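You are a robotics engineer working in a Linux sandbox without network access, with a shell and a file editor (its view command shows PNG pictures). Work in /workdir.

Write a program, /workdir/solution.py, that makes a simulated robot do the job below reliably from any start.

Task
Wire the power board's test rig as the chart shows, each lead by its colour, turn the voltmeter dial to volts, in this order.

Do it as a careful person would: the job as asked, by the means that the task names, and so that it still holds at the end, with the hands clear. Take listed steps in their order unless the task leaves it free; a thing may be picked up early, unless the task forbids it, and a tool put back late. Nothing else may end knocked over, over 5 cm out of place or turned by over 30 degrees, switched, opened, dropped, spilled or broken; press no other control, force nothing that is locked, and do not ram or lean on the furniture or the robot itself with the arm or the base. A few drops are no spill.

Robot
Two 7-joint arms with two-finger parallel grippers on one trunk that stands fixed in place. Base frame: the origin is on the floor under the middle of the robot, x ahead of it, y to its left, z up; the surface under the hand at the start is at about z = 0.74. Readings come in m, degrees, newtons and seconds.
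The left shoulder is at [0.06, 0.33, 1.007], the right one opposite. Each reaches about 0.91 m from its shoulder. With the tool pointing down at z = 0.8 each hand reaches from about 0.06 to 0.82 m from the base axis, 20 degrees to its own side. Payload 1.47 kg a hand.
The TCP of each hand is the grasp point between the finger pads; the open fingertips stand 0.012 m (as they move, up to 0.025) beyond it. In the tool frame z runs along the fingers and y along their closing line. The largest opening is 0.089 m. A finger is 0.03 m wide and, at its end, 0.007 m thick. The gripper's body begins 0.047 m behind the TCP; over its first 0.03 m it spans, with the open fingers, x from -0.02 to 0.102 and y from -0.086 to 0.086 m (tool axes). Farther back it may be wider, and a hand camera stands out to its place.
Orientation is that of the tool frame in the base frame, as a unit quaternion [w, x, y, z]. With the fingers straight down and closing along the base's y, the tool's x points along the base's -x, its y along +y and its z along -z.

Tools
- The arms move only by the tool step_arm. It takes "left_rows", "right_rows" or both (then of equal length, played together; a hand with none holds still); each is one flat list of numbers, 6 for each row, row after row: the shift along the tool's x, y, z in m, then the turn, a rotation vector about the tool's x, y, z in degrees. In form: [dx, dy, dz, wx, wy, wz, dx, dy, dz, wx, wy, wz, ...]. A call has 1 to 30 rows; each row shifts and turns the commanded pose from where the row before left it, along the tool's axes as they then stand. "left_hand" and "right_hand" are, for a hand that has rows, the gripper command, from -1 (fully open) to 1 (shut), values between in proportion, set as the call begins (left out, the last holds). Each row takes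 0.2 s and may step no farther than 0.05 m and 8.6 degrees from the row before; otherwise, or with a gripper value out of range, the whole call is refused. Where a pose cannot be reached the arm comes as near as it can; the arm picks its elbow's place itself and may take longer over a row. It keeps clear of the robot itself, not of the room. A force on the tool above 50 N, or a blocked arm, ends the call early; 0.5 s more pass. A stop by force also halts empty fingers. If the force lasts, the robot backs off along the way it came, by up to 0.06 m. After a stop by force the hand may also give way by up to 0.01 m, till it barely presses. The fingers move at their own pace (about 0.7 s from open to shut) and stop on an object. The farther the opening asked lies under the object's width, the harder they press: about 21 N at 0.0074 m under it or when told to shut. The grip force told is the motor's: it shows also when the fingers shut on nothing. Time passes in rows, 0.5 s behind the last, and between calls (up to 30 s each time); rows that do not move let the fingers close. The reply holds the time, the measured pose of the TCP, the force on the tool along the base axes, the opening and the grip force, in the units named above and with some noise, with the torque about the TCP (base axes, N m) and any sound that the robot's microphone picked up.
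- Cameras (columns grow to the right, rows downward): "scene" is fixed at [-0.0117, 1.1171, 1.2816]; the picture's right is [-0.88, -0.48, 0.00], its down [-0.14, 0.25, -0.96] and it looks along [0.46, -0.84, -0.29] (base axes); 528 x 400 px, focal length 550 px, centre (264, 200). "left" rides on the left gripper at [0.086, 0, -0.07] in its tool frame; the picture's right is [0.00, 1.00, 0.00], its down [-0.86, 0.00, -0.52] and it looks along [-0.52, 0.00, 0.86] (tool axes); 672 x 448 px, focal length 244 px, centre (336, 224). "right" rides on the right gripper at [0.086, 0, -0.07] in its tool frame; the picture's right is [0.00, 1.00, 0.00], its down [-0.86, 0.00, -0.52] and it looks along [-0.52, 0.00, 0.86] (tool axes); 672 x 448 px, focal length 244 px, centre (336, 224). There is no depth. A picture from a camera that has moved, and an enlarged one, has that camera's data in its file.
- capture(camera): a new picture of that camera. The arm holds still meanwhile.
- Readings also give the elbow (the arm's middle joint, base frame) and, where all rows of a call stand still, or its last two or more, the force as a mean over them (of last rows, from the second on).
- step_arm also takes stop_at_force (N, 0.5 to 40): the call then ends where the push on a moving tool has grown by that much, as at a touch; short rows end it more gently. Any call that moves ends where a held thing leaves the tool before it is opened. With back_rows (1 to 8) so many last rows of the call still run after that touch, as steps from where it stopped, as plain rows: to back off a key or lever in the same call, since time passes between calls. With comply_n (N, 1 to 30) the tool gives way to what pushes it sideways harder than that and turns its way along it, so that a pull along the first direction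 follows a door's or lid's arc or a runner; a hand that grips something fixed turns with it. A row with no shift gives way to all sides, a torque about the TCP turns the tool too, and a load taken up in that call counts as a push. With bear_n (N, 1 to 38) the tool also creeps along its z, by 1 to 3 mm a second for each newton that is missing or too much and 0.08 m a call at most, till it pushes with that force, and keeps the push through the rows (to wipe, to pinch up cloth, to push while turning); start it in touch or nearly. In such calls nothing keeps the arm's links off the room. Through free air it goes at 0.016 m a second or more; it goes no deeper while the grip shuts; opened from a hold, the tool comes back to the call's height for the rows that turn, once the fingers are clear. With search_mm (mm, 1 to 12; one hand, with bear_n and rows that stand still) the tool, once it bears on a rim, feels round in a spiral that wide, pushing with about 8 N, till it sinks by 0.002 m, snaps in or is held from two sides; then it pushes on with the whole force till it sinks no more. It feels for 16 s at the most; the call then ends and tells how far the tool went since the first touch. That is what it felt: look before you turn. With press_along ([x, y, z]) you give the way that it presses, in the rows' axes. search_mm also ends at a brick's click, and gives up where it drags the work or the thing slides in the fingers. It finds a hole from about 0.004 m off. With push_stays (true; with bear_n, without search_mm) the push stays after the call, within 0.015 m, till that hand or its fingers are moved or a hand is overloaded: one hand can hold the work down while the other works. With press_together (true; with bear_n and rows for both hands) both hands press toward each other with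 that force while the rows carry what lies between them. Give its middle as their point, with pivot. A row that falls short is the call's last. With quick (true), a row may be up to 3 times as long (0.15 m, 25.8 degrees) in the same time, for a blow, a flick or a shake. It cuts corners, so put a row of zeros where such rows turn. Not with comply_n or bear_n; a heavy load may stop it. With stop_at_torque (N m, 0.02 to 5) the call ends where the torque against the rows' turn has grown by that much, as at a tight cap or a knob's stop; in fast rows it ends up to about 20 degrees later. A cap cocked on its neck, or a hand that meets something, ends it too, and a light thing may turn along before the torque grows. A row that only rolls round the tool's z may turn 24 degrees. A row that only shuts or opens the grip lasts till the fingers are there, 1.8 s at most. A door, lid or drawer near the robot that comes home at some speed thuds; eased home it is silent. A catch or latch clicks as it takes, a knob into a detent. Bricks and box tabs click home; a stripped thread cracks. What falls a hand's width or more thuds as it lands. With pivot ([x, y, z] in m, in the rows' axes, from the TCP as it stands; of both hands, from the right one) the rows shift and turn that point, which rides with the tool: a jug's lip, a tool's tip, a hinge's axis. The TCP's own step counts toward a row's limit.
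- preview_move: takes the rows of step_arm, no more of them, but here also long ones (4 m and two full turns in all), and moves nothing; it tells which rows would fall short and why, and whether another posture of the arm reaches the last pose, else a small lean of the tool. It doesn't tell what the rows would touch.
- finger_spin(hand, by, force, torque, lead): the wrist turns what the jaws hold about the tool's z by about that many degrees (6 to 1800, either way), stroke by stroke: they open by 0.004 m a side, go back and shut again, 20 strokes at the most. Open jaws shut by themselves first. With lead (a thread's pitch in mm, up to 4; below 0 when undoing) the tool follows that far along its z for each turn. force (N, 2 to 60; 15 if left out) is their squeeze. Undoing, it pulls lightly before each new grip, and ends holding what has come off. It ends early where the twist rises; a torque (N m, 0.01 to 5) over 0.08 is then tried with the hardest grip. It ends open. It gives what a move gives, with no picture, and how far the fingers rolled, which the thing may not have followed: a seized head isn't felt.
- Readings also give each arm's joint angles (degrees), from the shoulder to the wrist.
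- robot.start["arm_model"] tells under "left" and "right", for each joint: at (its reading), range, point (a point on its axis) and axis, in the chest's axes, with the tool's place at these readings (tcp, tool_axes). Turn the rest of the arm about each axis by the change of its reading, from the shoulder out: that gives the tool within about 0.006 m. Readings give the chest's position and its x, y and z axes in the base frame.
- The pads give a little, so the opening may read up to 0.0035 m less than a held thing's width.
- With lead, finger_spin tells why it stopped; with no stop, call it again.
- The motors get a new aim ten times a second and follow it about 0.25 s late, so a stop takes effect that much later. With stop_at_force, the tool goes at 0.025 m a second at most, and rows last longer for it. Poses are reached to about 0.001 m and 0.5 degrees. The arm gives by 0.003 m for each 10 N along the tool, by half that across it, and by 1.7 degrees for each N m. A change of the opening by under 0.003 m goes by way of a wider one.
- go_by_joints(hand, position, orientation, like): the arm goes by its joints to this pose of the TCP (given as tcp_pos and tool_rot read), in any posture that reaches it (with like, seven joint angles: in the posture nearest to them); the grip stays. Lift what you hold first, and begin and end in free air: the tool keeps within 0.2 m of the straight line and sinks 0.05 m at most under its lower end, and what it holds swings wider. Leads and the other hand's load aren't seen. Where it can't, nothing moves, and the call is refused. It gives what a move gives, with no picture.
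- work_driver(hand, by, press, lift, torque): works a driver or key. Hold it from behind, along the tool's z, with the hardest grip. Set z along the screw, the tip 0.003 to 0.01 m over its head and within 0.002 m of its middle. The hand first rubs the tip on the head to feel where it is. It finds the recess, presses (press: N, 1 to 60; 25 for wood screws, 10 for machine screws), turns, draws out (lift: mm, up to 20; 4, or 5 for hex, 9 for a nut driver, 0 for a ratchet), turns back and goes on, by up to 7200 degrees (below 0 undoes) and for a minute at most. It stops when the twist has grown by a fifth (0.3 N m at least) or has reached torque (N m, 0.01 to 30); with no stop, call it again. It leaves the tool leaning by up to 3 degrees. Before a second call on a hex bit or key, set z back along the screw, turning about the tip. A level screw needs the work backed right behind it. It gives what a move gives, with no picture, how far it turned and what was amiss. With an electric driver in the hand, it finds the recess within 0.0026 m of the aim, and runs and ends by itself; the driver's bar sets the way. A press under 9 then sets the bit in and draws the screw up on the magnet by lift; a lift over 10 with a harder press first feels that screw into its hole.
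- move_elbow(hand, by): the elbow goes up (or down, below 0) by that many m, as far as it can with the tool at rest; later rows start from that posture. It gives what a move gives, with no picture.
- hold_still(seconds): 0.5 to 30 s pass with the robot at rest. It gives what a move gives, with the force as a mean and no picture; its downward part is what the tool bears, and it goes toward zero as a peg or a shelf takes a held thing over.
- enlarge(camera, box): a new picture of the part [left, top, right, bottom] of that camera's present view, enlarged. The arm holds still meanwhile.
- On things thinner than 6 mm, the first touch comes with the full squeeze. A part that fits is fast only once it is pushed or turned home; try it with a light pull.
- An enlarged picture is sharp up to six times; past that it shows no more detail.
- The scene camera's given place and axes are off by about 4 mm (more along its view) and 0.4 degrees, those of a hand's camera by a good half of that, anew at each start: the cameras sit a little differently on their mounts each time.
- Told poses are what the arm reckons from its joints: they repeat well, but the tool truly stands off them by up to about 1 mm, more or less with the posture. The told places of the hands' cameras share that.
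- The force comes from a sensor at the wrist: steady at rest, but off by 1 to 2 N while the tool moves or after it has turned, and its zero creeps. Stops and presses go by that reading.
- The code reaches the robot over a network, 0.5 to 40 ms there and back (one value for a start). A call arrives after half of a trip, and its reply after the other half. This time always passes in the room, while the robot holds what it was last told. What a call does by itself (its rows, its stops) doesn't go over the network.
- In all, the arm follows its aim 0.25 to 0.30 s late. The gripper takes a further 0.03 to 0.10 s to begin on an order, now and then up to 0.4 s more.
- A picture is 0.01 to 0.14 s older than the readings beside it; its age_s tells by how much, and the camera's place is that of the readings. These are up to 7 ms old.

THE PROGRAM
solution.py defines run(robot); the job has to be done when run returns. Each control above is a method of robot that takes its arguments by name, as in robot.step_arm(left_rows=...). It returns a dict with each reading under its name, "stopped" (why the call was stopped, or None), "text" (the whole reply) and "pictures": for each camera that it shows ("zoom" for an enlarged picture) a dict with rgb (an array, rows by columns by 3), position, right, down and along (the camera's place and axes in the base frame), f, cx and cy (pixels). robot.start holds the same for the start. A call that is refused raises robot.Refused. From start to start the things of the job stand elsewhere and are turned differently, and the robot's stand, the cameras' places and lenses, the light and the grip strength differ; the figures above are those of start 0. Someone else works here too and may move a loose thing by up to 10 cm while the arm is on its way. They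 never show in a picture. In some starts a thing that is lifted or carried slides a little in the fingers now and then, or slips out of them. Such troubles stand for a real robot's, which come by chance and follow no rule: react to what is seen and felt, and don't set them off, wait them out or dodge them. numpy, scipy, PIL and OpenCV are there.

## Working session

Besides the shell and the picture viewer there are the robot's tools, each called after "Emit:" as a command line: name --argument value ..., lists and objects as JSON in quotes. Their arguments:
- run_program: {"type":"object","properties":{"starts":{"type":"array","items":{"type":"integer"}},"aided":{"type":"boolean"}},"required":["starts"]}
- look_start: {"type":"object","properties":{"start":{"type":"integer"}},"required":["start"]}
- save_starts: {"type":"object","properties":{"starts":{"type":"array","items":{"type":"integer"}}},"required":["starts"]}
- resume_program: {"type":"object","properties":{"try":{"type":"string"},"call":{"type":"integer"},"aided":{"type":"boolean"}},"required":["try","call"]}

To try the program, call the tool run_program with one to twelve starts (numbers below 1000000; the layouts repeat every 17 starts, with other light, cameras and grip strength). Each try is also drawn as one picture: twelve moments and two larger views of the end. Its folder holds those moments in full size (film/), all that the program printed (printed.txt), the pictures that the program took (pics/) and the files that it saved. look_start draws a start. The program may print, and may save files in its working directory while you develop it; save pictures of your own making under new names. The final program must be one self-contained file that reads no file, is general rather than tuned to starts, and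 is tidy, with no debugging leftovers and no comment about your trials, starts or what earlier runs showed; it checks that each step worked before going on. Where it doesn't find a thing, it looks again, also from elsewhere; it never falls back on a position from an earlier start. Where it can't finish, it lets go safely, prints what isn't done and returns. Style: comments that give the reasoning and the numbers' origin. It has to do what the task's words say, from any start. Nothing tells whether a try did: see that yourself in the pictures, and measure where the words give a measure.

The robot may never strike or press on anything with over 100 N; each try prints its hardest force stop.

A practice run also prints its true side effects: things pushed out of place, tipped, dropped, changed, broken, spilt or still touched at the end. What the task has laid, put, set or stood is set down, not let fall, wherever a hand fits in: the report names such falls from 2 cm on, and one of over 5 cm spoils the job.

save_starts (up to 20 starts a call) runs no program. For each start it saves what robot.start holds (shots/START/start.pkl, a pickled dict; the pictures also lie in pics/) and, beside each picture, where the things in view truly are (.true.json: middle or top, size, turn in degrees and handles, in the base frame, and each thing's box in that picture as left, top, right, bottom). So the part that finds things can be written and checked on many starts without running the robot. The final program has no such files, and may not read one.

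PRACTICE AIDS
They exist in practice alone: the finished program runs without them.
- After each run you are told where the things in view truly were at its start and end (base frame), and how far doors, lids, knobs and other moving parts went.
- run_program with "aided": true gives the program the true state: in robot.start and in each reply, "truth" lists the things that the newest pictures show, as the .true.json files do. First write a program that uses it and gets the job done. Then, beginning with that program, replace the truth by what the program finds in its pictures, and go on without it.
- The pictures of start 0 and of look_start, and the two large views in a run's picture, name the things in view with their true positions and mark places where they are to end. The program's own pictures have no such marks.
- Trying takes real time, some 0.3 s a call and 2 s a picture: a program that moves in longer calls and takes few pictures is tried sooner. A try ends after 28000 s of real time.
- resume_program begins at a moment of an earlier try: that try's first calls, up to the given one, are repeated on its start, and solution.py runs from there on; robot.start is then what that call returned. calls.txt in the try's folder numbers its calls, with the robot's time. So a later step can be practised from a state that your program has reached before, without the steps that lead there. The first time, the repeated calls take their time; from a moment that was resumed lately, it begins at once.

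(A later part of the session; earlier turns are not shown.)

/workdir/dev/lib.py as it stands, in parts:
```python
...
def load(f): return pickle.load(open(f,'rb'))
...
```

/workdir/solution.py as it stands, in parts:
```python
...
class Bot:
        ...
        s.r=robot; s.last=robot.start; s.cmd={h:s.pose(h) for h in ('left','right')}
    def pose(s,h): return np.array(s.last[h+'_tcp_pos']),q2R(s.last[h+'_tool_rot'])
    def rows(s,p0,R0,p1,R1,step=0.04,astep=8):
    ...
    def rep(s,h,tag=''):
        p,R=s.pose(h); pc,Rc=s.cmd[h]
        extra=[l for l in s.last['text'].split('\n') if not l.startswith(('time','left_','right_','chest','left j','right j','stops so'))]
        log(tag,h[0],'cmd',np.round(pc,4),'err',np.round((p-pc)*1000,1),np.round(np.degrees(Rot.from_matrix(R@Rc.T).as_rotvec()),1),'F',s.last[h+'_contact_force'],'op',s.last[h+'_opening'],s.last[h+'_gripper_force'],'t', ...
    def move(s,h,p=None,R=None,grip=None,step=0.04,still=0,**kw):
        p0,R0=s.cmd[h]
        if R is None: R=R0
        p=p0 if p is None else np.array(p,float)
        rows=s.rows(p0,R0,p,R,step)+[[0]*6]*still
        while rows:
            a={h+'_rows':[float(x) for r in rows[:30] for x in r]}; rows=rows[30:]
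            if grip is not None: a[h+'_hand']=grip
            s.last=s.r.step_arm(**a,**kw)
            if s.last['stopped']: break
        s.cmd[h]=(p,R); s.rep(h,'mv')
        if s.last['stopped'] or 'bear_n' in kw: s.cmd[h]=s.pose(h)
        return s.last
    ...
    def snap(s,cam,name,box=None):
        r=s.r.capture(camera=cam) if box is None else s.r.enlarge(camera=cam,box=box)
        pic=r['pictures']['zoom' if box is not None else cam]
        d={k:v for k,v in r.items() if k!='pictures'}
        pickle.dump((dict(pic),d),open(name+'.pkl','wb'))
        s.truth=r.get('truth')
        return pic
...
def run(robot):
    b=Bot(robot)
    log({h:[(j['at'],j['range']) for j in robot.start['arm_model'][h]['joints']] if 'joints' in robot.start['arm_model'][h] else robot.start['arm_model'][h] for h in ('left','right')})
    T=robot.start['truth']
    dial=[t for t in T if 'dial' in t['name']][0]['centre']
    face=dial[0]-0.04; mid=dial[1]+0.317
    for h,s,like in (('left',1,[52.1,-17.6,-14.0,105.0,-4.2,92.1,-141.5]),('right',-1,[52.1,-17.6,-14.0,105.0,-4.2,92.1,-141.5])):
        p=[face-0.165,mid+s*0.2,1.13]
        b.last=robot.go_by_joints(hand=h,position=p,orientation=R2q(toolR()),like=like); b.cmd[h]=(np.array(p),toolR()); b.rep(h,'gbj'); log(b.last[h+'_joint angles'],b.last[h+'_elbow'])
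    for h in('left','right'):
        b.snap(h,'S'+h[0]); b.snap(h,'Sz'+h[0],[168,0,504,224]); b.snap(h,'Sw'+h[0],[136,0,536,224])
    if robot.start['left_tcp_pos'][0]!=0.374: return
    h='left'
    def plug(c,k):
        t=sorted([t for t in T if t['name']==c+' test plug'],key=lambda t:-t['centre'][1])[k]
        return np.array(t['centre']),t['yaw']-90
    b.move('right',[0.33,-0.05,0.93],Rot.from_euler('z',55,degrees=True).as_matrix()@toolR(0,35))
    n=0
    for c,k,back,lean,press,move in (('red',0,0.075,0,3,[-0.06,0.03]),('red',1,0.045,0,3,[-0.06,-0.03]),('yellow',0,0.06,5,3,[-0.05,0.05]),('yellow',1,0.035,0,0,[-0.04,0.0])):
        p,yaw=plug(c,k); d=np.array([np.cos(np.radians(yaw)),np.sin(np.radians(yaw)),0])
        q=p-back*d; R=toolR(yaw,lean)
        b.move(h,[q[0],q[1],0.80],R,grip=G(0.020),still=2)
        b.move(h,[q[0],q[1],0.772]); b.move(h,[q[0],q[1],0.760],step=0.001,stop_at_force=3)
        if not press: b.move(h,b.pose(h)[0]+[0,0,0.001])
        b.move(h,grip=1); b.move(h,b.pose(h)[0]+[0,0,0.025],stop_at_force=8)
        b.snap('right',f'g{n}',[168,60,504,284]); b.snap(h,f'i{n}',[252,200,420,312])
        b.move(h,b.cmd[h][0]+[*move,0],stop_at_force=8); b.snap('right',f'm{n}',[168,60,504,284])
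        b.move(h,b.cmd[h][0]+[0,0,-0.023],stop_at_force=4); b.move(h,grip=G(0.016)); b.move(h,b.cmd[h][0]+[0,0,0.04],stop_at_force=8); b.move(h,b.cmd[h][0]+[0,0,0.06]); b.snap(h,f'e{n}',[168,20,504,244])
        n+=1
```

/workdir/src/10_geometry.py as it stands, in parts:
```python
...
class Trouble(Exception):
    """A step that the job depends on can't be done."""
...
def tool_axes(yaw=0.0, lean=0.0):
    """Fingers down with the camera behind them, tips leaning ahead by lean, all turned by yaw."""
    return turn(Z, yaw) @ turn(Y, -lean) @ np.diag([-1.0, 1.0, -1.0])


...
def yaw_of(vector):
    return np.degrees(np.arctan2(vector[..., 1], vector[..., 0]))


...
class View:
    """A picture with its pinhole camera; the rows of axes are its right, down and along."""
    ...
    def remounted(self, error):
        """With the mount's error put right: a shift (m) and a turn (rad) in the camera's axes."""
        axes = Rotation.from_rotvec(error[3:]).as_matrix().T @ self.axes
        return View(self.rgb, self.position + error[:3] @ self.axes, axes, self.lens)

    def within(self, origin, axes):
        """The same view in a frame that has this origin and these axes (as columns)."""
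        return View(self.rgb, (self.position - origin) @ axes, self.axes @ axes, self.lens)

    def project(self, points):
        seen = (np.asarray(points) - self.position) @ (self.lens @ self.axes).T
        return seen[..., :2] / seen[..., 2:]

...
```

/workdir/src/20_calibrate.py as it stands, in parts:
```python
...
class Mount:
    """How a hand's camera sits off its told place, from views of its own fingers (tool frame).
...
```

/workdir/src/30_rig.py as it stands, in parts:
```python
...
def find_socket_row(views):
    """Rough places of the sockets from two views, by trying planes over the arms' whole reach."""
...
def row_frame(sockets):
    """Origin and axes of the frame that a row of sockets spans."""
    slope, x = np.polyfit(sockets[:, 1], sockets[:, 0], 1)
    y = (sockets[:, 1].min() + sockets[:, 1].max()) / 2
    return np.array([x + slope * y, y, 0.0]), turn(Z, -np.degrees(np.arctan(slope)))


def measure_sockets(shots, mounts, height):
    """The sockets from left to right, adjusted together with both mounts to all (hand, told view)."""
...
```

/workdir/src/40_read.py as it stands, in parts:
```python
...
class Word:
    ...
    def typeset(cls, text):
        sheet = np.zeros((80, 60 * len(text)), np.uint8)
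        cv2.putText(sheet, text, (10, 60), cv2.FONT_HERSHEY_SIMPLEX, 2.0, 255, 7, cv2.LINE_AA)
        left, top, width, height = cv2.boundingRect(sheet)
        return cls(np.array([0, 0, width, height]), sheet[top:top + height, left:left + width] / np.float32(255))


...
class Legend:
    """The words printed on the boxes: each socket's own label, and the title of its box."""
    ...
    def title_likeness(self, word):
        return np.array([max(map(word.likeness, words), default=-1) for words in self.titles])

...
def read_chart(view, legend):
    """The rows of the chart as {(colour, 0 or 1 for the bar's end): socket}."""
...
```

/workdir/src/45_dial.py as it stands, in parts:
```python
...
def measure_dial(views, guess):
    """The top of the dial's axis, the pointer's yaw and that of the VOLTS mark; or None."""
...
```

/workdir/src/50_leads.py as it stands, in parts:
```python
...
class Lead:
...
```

View /tmp/a.png

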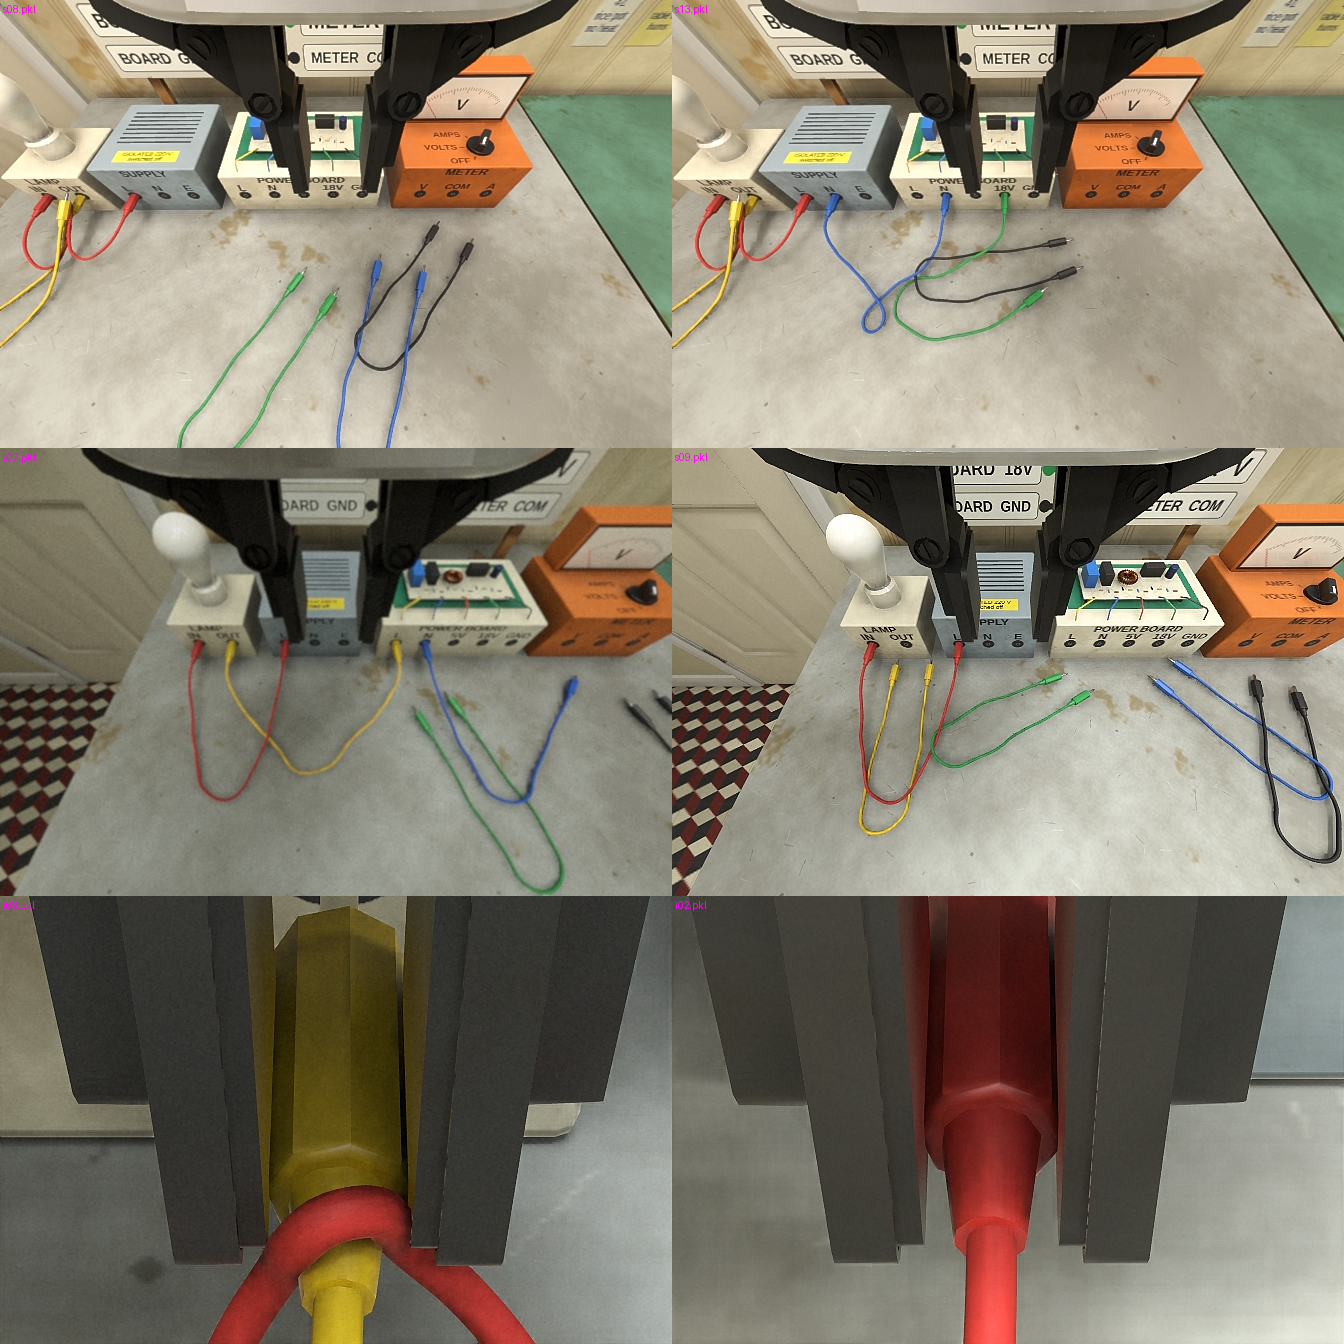

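```bash
cd /workdir && cat > src/70_body.py <<'E'


# ---------------------------------------------------------------- the robot

WIDEST = 0.0887
POSTURE = [50, -18, -20, 105, -5, 90, -150]    # elbow up, the wrist wound so that it can turn outward


def other(hand):
    return HANDS[1 - HANDS.index(hand)]


def rotation_of(quaternion):
    return Rotation.from_quat(np.roll(quaternion, -1)).as_matrix()


def rows_between(start, goal, step, degrees):
    """step_arm rows for a straight, evenly turning move between two (position, axes)."""
    spin = Rotation.from_matrix(start[1].T @ goal[1]).as_rotvec()
    shift = start[1].T @ (goal[0] - start[0])
    count = int(max(1, np.ceil(np.linalg.norm(shift) / step), np.ceil(np.degrees(np.linalg.norm(spin)) / degrees)))
    return [[*Rotation.from_rotvec(-spin * i / count).apply(shift / count), *np.degrees(spin / count)]
            for i in range(count)]


class Body:
    """Arms and hand cameras in a working frame: first the base's, later the rig's.

    Every move is reckoned from the measured pose, so what a stop or a sag leaves behind doesn't add up."""

    def __init__(self, robot):
        self.robot, self.readings, self.heard = robot, dict(robot.start), ""
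        self.origin, self.axes = np.zeros(3), np.eye(3)
        self.finger_views = {hand: [self.in_tool(hand, robot.start["pictures"][hand])] for hand in HANDS}
        self.mounts = {}

    def call(self, control, **arguments):
        """Returns whether the call ran through without being stopped."""
        reply = getattr(self.robot, control)(**arguments)
        self.readings.update(reply)
        self.heard += reply["text"]
        trace(self, control, arguments, reply)  #DBG
        return not reply["stopped"]

    def pose(self, hand):
        return ((np.array(self.readings[hand + "_tcp_pos"]) - self.origin) @ self.axes,
                self.axes.T @ rotation_of(self.readings[hand + "_tool_rot"]))

    def opening(self, hand):
        return self.readings[hand + "_opening"]

    def from_base(self, point):
        return (np.array(point) - self.origin) @ self.axes

    def move(self, hand, position=None, axes=None, step=0.04, opening=None, still=0, **options):
        """A straight move; what is left out stays as it is."""
        now = self.pose(hand)
        goal = now[0] if position is None else np.array(position, float), now[1] if axes is None else axes
        rows = rows_between(now, goal, step, 8.0) + [[0.0] * 6] * still
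        if opening is not None:
            options[hand + "_hand"] = float(1 - 2 * opening / WIDEST)
        return all(self.call("step_arm", **{hand + "_rows": np.ravel(rows[i:i + 30]).tolist()}, **options)
                   for i in range(0, len(rows), 30))

    def shift(self, hand, by, **options):
        return self.move(hand, self.pose(hand)[0] + by, **options)

    def settle(self, hand, position, axes, **options):
        """Move, then take out what the arm falls short by; returns whether it got within 1 mm."""
        for _ in range(4):
            if not self.move(hand, position, axes, still=2, **options):
                return False
            if np.linalg.norm(self.pose(hand)[0] - position) < 0.0005:
                break
        return np.linalg.norm(self.pose(hand)[0] - position) < 0.001

    def move_both(self, goals):
        """Both hands at once through free air, to {hand: (position, axes)}."""
        rows = {hand: rows_between(self.pose(hand), goals[hand], 0.04, 8.0) for hand in HANDS}
        count = max(map(len, rows.values())) + 1
        rows = {hand: rows[hand] + [[0.0] * 6] * (count - len(rows[hand])) for hand in HANDS}
        return all(self.call("step_arm", **{h + "_rows": np.ravel(rows[h][i:i + 30]).tolist() for h in HANDS})
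                   for i in range(0, count, 30))

    def go_by_joints(self, hand, position, axes):
        quaternion = np.roll(Rotation.from_matrix(self.axes @ axes).as_quat(), 1)
        try:
            return self.call("go_by_joints", hand=hand, position=(self.origin + self.axes @ position).tolist(),
                             orientation=quaternion.tolist(), like=POSTURE)
        except self.robot.Refused:
            return self.move(hand, position, axes)

    def in_reach(self, hand, poses, aside=None):
        """Whether the hand can pass through these poses, after the other one has gone to aside."""
        starts = [self.pose(hand)] + poses
        rows = {hand: [[0.0] * 6] + [rows_between(a, b, np.inf, np.inf)[0] for a, b in zip(starts, poses)]}
        if aside is not None:
            rows[other(hand)] = rows_between(self.pose(other(hand)), aside, np.inf, np.inf) + [[0.0] * 6] * len(poses)
        text = self.robot.preview_move(**{h + "_rows": np.ravel(r).tolist() for h, r in rows.items()})["text"]
        note("preview", text[:260])  #DBG
        return "fall short" not in text

    def in_tool(self, hand, picture):
        return View.of(picture).within(np.array(self.readings[hand + "_tcp_pos"]),
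                                       rotation_of(self.readings[hand + "_tool_rot"]))

    def calibrate(self):
        self.mounts = {hand: Mount(views) for hand, views in self.finger_views.items()}
        return all(mount.sure for mount in self.mounts.values())

    def glance(self, hand):
        """The whole picture as told, taken with the fingers wide open; it also serves to find the mount."""
        picture = self.robot.capture(camera=hand)["pictures"][hand]
        self.finger_views[hand].append(self.in_tool(hand, picture))
        return View.of(picture).within(self.origin, self.axes)

    def enlarge(self, hand, points):
        """A picture as told that these points just fit in, as far as the camera's field allows."""
        position, axes = self.pose(hand)
        camera = self.mounts[hand].camera()
        pixels, size = camera.project((np.array(points) - position) @ axes), np.array(camera.rgb.shape[::-1])
        low, high = np.clip(pixels.min(0), 0, size), np.clip(pixels.max(0), 0, size)
        span = size * np.clip(((high - low) / size).max(), 1 / 6, 1)     # the picture's shape; sharp to six times
        corner = np.clip((low + high - span) / 2, 0, size - span)
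        box = np.round(np.r_[corner, corner + span]).astype(int).tolist()
        return View.of(self.robot.enlarge(camera=hand, box=box)["pictures"]["zoom"]).within(self.origin, self.axes)

    def look(self, hand, points):
        return self.enlarge(hand, points).remounted(self.mounts[hand].error)


def corners(xs, ys, zs):
    return np.array(list(itertools.product(xs, ys, zs)))
E
cat > src/80_job.py <<'E'


# ---------------------------------------------------------------- the job

class Job:
    def __init__(self, robot):
        self.body = Body(robot)

    def pair(self, x, y, z, lean=0.0):
        return {hand: (np.array([x, SIDE[hand] * y, z]), tool_axes(0, lean)) for hand in HANDS}

    def find_rig(self):
        """Finds the sockets, makes their row the working frame and reads the words on the boxes."""
        body = self.body
        for x, y, z, lean in ((0.33, 0.16, 1.05, 30), (0.30, 0.26, 1.0, 35), (0.38, 0.14, 1.1, 20)):
            for hand, pose in self.pair(x, y, z, lean).items():
                body.go_by_joints(hand, *pose)
            body.call("step_arm", left_rows=[0.0] * 12, right_rows=[0.0] * 12, left_hand=-1, right_hand=-1)
            shots = [(hand, body.glance(hand)) for hand in HANDS]
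            body.calibrate()
            row = find_socket_row([view.remounted(body.mounts[hand].error) for hand, view in shots])
            if len(row) >= 8:
                break
        else:
            raise Trouble("the rig's sockets weren't found")
        body.origin, body.axes = row_frame(row)
        shots, sharp = [(hand, view.within(body.origin, body.axes)) for hand, view in shots], []
        level, half = np.median(row[:, 2]), np.ptp(row[:, 1]) / 2
        for number, y in enumerate((0.13, half - 0.055, 0.21, half)):
            body.move_both(self.pair(-0.12, y, level + 0.148, 30))
            for hand in HANDS:
                shots.append((hand, body.glance(hand)))
                face = corners([0], SIDE[hand] * y + np.array([-0.16, 0.16]), [level - 0.06, level + 0.065])
                sharp.append((hand, body.enlarge(hand, face)))
            if number and body.calibrate():
                sockets = measure_sockets(shots + sharp, body.mounts, level)
                if len(sockets) >= len(row):
                    break
        else:
            raise Trouble("the sockets couldn't be measured")
        origin, axes = row_frame(sockets)
        body.origin, body.axes = body.origin + body.axes @ origin, body.axes @ axes
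        self.sockets = (sockets - origin) @ axes
        self.level = self.sockets[:, 2].mean()
        self.table = self.level - SOCKET_HEIGHT
        self.legend = Legend([view.remounted(body.mounts[hand].error).within(origin, axes) for hand, view in sharp],
                             self.sockets)
        keep("rig", origin=body.origin, axes=body.axes, sockets=self.sockets, errors={h: m.error for h, m in body.mounts.items()}, sharp=[view.remounted(body.mounts[hand].error).within(origin, axes) for hand, view in sharp])  #DBG

    def read_wiring(self):
        """{colour: its two sockets}, as the chart has it."""
        ends = {}
        chart = corners([CHART_X], [-0.32, 0.32], self.level + np.array([0.05, 0.42]))
        for x, y, rise in ((-0.15, 0.13, 0.39), (-0.2, 0.22, 0.42), (-0.11, 0.16, 0.33)):
            self.body.move_both(self.pair(x, y, self.level + rise, 55))
            for hand in HANDS:
                view = self.body.look(hand, chart)
                keep("chart", view=view)  #DBG
                ends.update(read_chart(view, self.legend))
                if len(set(ends.values())) == 2 * len(COLOURS):
                    return {colour: (ends[colour, 0], ends[colour, 1]) for colour in COLOURS}
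        raise Trouble("the chart couldn't be read")

    def survey_views(self):
        poses = self.pair(-0.17, 0.2, self.table + 0.39)
        self.body.move_both(poses)
        return [self.body.look(hand, corners([-0.38, 0.02], SIDE[hand] * np.array([-0.03, 0.46]), [self.table]))
                for hand in HANDS]

    def look_at_dial(self, hand, guess):
        for aside, back in ((0.05, 0.01), (0.08, 0.04)):
            views = []
            for side in (1, -1):
                self.body.move(hand, guess + [-back, side * aside, 0.135], tool_axes(), still=1)
                views.append(self.body.look(hand, guess + corners([-0.05, 0.05], [-0.09, 0.09], [-0.01])))
            keep("dial", views=views, guess=guess)  #DBG
            dial = measure_dial(views, guess)
            if dial is not None:
                return dial
        raise Trouble("the dial wasn't made out")


def run(robot):
    job = Job(robot)
    job.find_rig()
    print(len(job.sockets), job.read_wiring())
    keep("survey", views=job.survey_views(), table=job.table)
    meter = job.legend.title_likeness(Word.typeset("METER")).argmax()
    c, p, v = job.look_at_dial("right", job.sockets[job.legend.box == meter].mean(0) + [0.04, 0, 0.075])
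    print(np.round(job.body.origin + job.body.axes @ c, 4), round(p, 1), round(v, 1))
E
cat > src/05_debug.py <<'E'
import pickle as _pk, re as _re  #DBG
_LOG, _N = [], [0, 0]  #DBG
def note(*a):  #DBG
    if not _LOG: _LOG.append(open("log.txt", "w"))  #DBG
    print(*a, file=_LOG[0], flush=True)  #DBG
def _plain(v):  #DBG
    if isinstance(v, View): return {"VIEW": (v.rgb, v.position, v.axes, v.lens)}  #DBG
    if isinstance(v, Lead): return {"LEAD": (v.colour, v.chain, v.homes, v.found)}  #DBG
    if isinstance(v, dict): return {k: _plain(x) for k, x in v.items()}  #DBG
    if isinstance(v, (list, tuple)): return type(v)(_plain(x) for x in v)  #DBG
    return v  #DBG
def keep(name, **things):  #DBG
    _N[0] += 1; note("keep", f"k{_N[0]:03d}_{name}")  #DBG
    _pk.dump(_plain(things), open(f"k{_N[0]:03d}_{name}.pkl", "wb"))  #DBG
def trace(body, control, arguments, reply):  #DBG
    extra = [l for l in reply["text"].split("\n") if not l.startswith(("time", "left_", "right_", "chest", "stops so"))]  #DBG
    extra = _re.sub(r"the force on the tool |\(the readings are from after the stop\)|\((left|right) hand\)", "", " ".join(extra))[:170]  #DBG
    for h in HANDS:  #DBG
        if h + "_rows" in arguments or arguments.get("hand") == h:  #DBG
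            p, R = body.pose(h)  #DBG
            note(f"  {reply['time']:.1f} {h[0]} {np.round((p - [0, 0, 0.74]) * 1000, 1)} yaw {yaw_of(-R[:, 0]):.0f} F{reply[h + '_contact_force']} o{reply[h + '_opening'] * 1000:.1f} j7 {reply[h + '_joint angles'][6]:.0f}", extra)  #DBG
E
cat > dev/build.sh <<'E'
#!/bin/bash
cd /workdir
if [ "$1" = final ]; then cat src/*.py | grep -v '#DBG' > solution.py; else cat src/*.py > solution.py; fi
python -c "compile(open('solution.py').read(),'s','exec')" && wc -l solution.py
E
chmod +x dev/build.sh; dev/build.sh; cat >> dev/lib.py <<'E'
def _un(v):
    if isinstance(v,dict): return View(*v['VIEW']) if 'VIEW' in v else Lead(*v['LEAD']) if 'LEAD' in v else {k:_un(x) for k,x in v.items()}
    if isinstance(v,(list,tuple)): return type(v)(_un(x) for x in v)
    return v
def kept(pat,i=0): return _un(load(sorted(glob.glob('/workdir/runs/'+pat+'.pkl'))[i]))
def note(*a): print(*a)
def keep(*a,**k): pass
E
python -c "
import pickle; d=pickle.load(open('shots/0/start.pkl','rb')); print(list(d.keys()))"
```

```text
883 solution.py
['stopped', 'text', 'time', 'left_tcp_pos', 'left_tool_rot', 'left_contact_force', 'left_wrist_torque', 'left_opening', 'left_gripper_force', 'left_joint angles', 'left_elbow', 'right_tcp_pos', 'right_tool_rot', 'right_contact_force', 'right_wrist_torque', 'right_opening', 'right_gripper_force', 'right_joint angles', 'right_elbow', 'chest position', 'chest axes', 'pictures', 'arm_model']
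```

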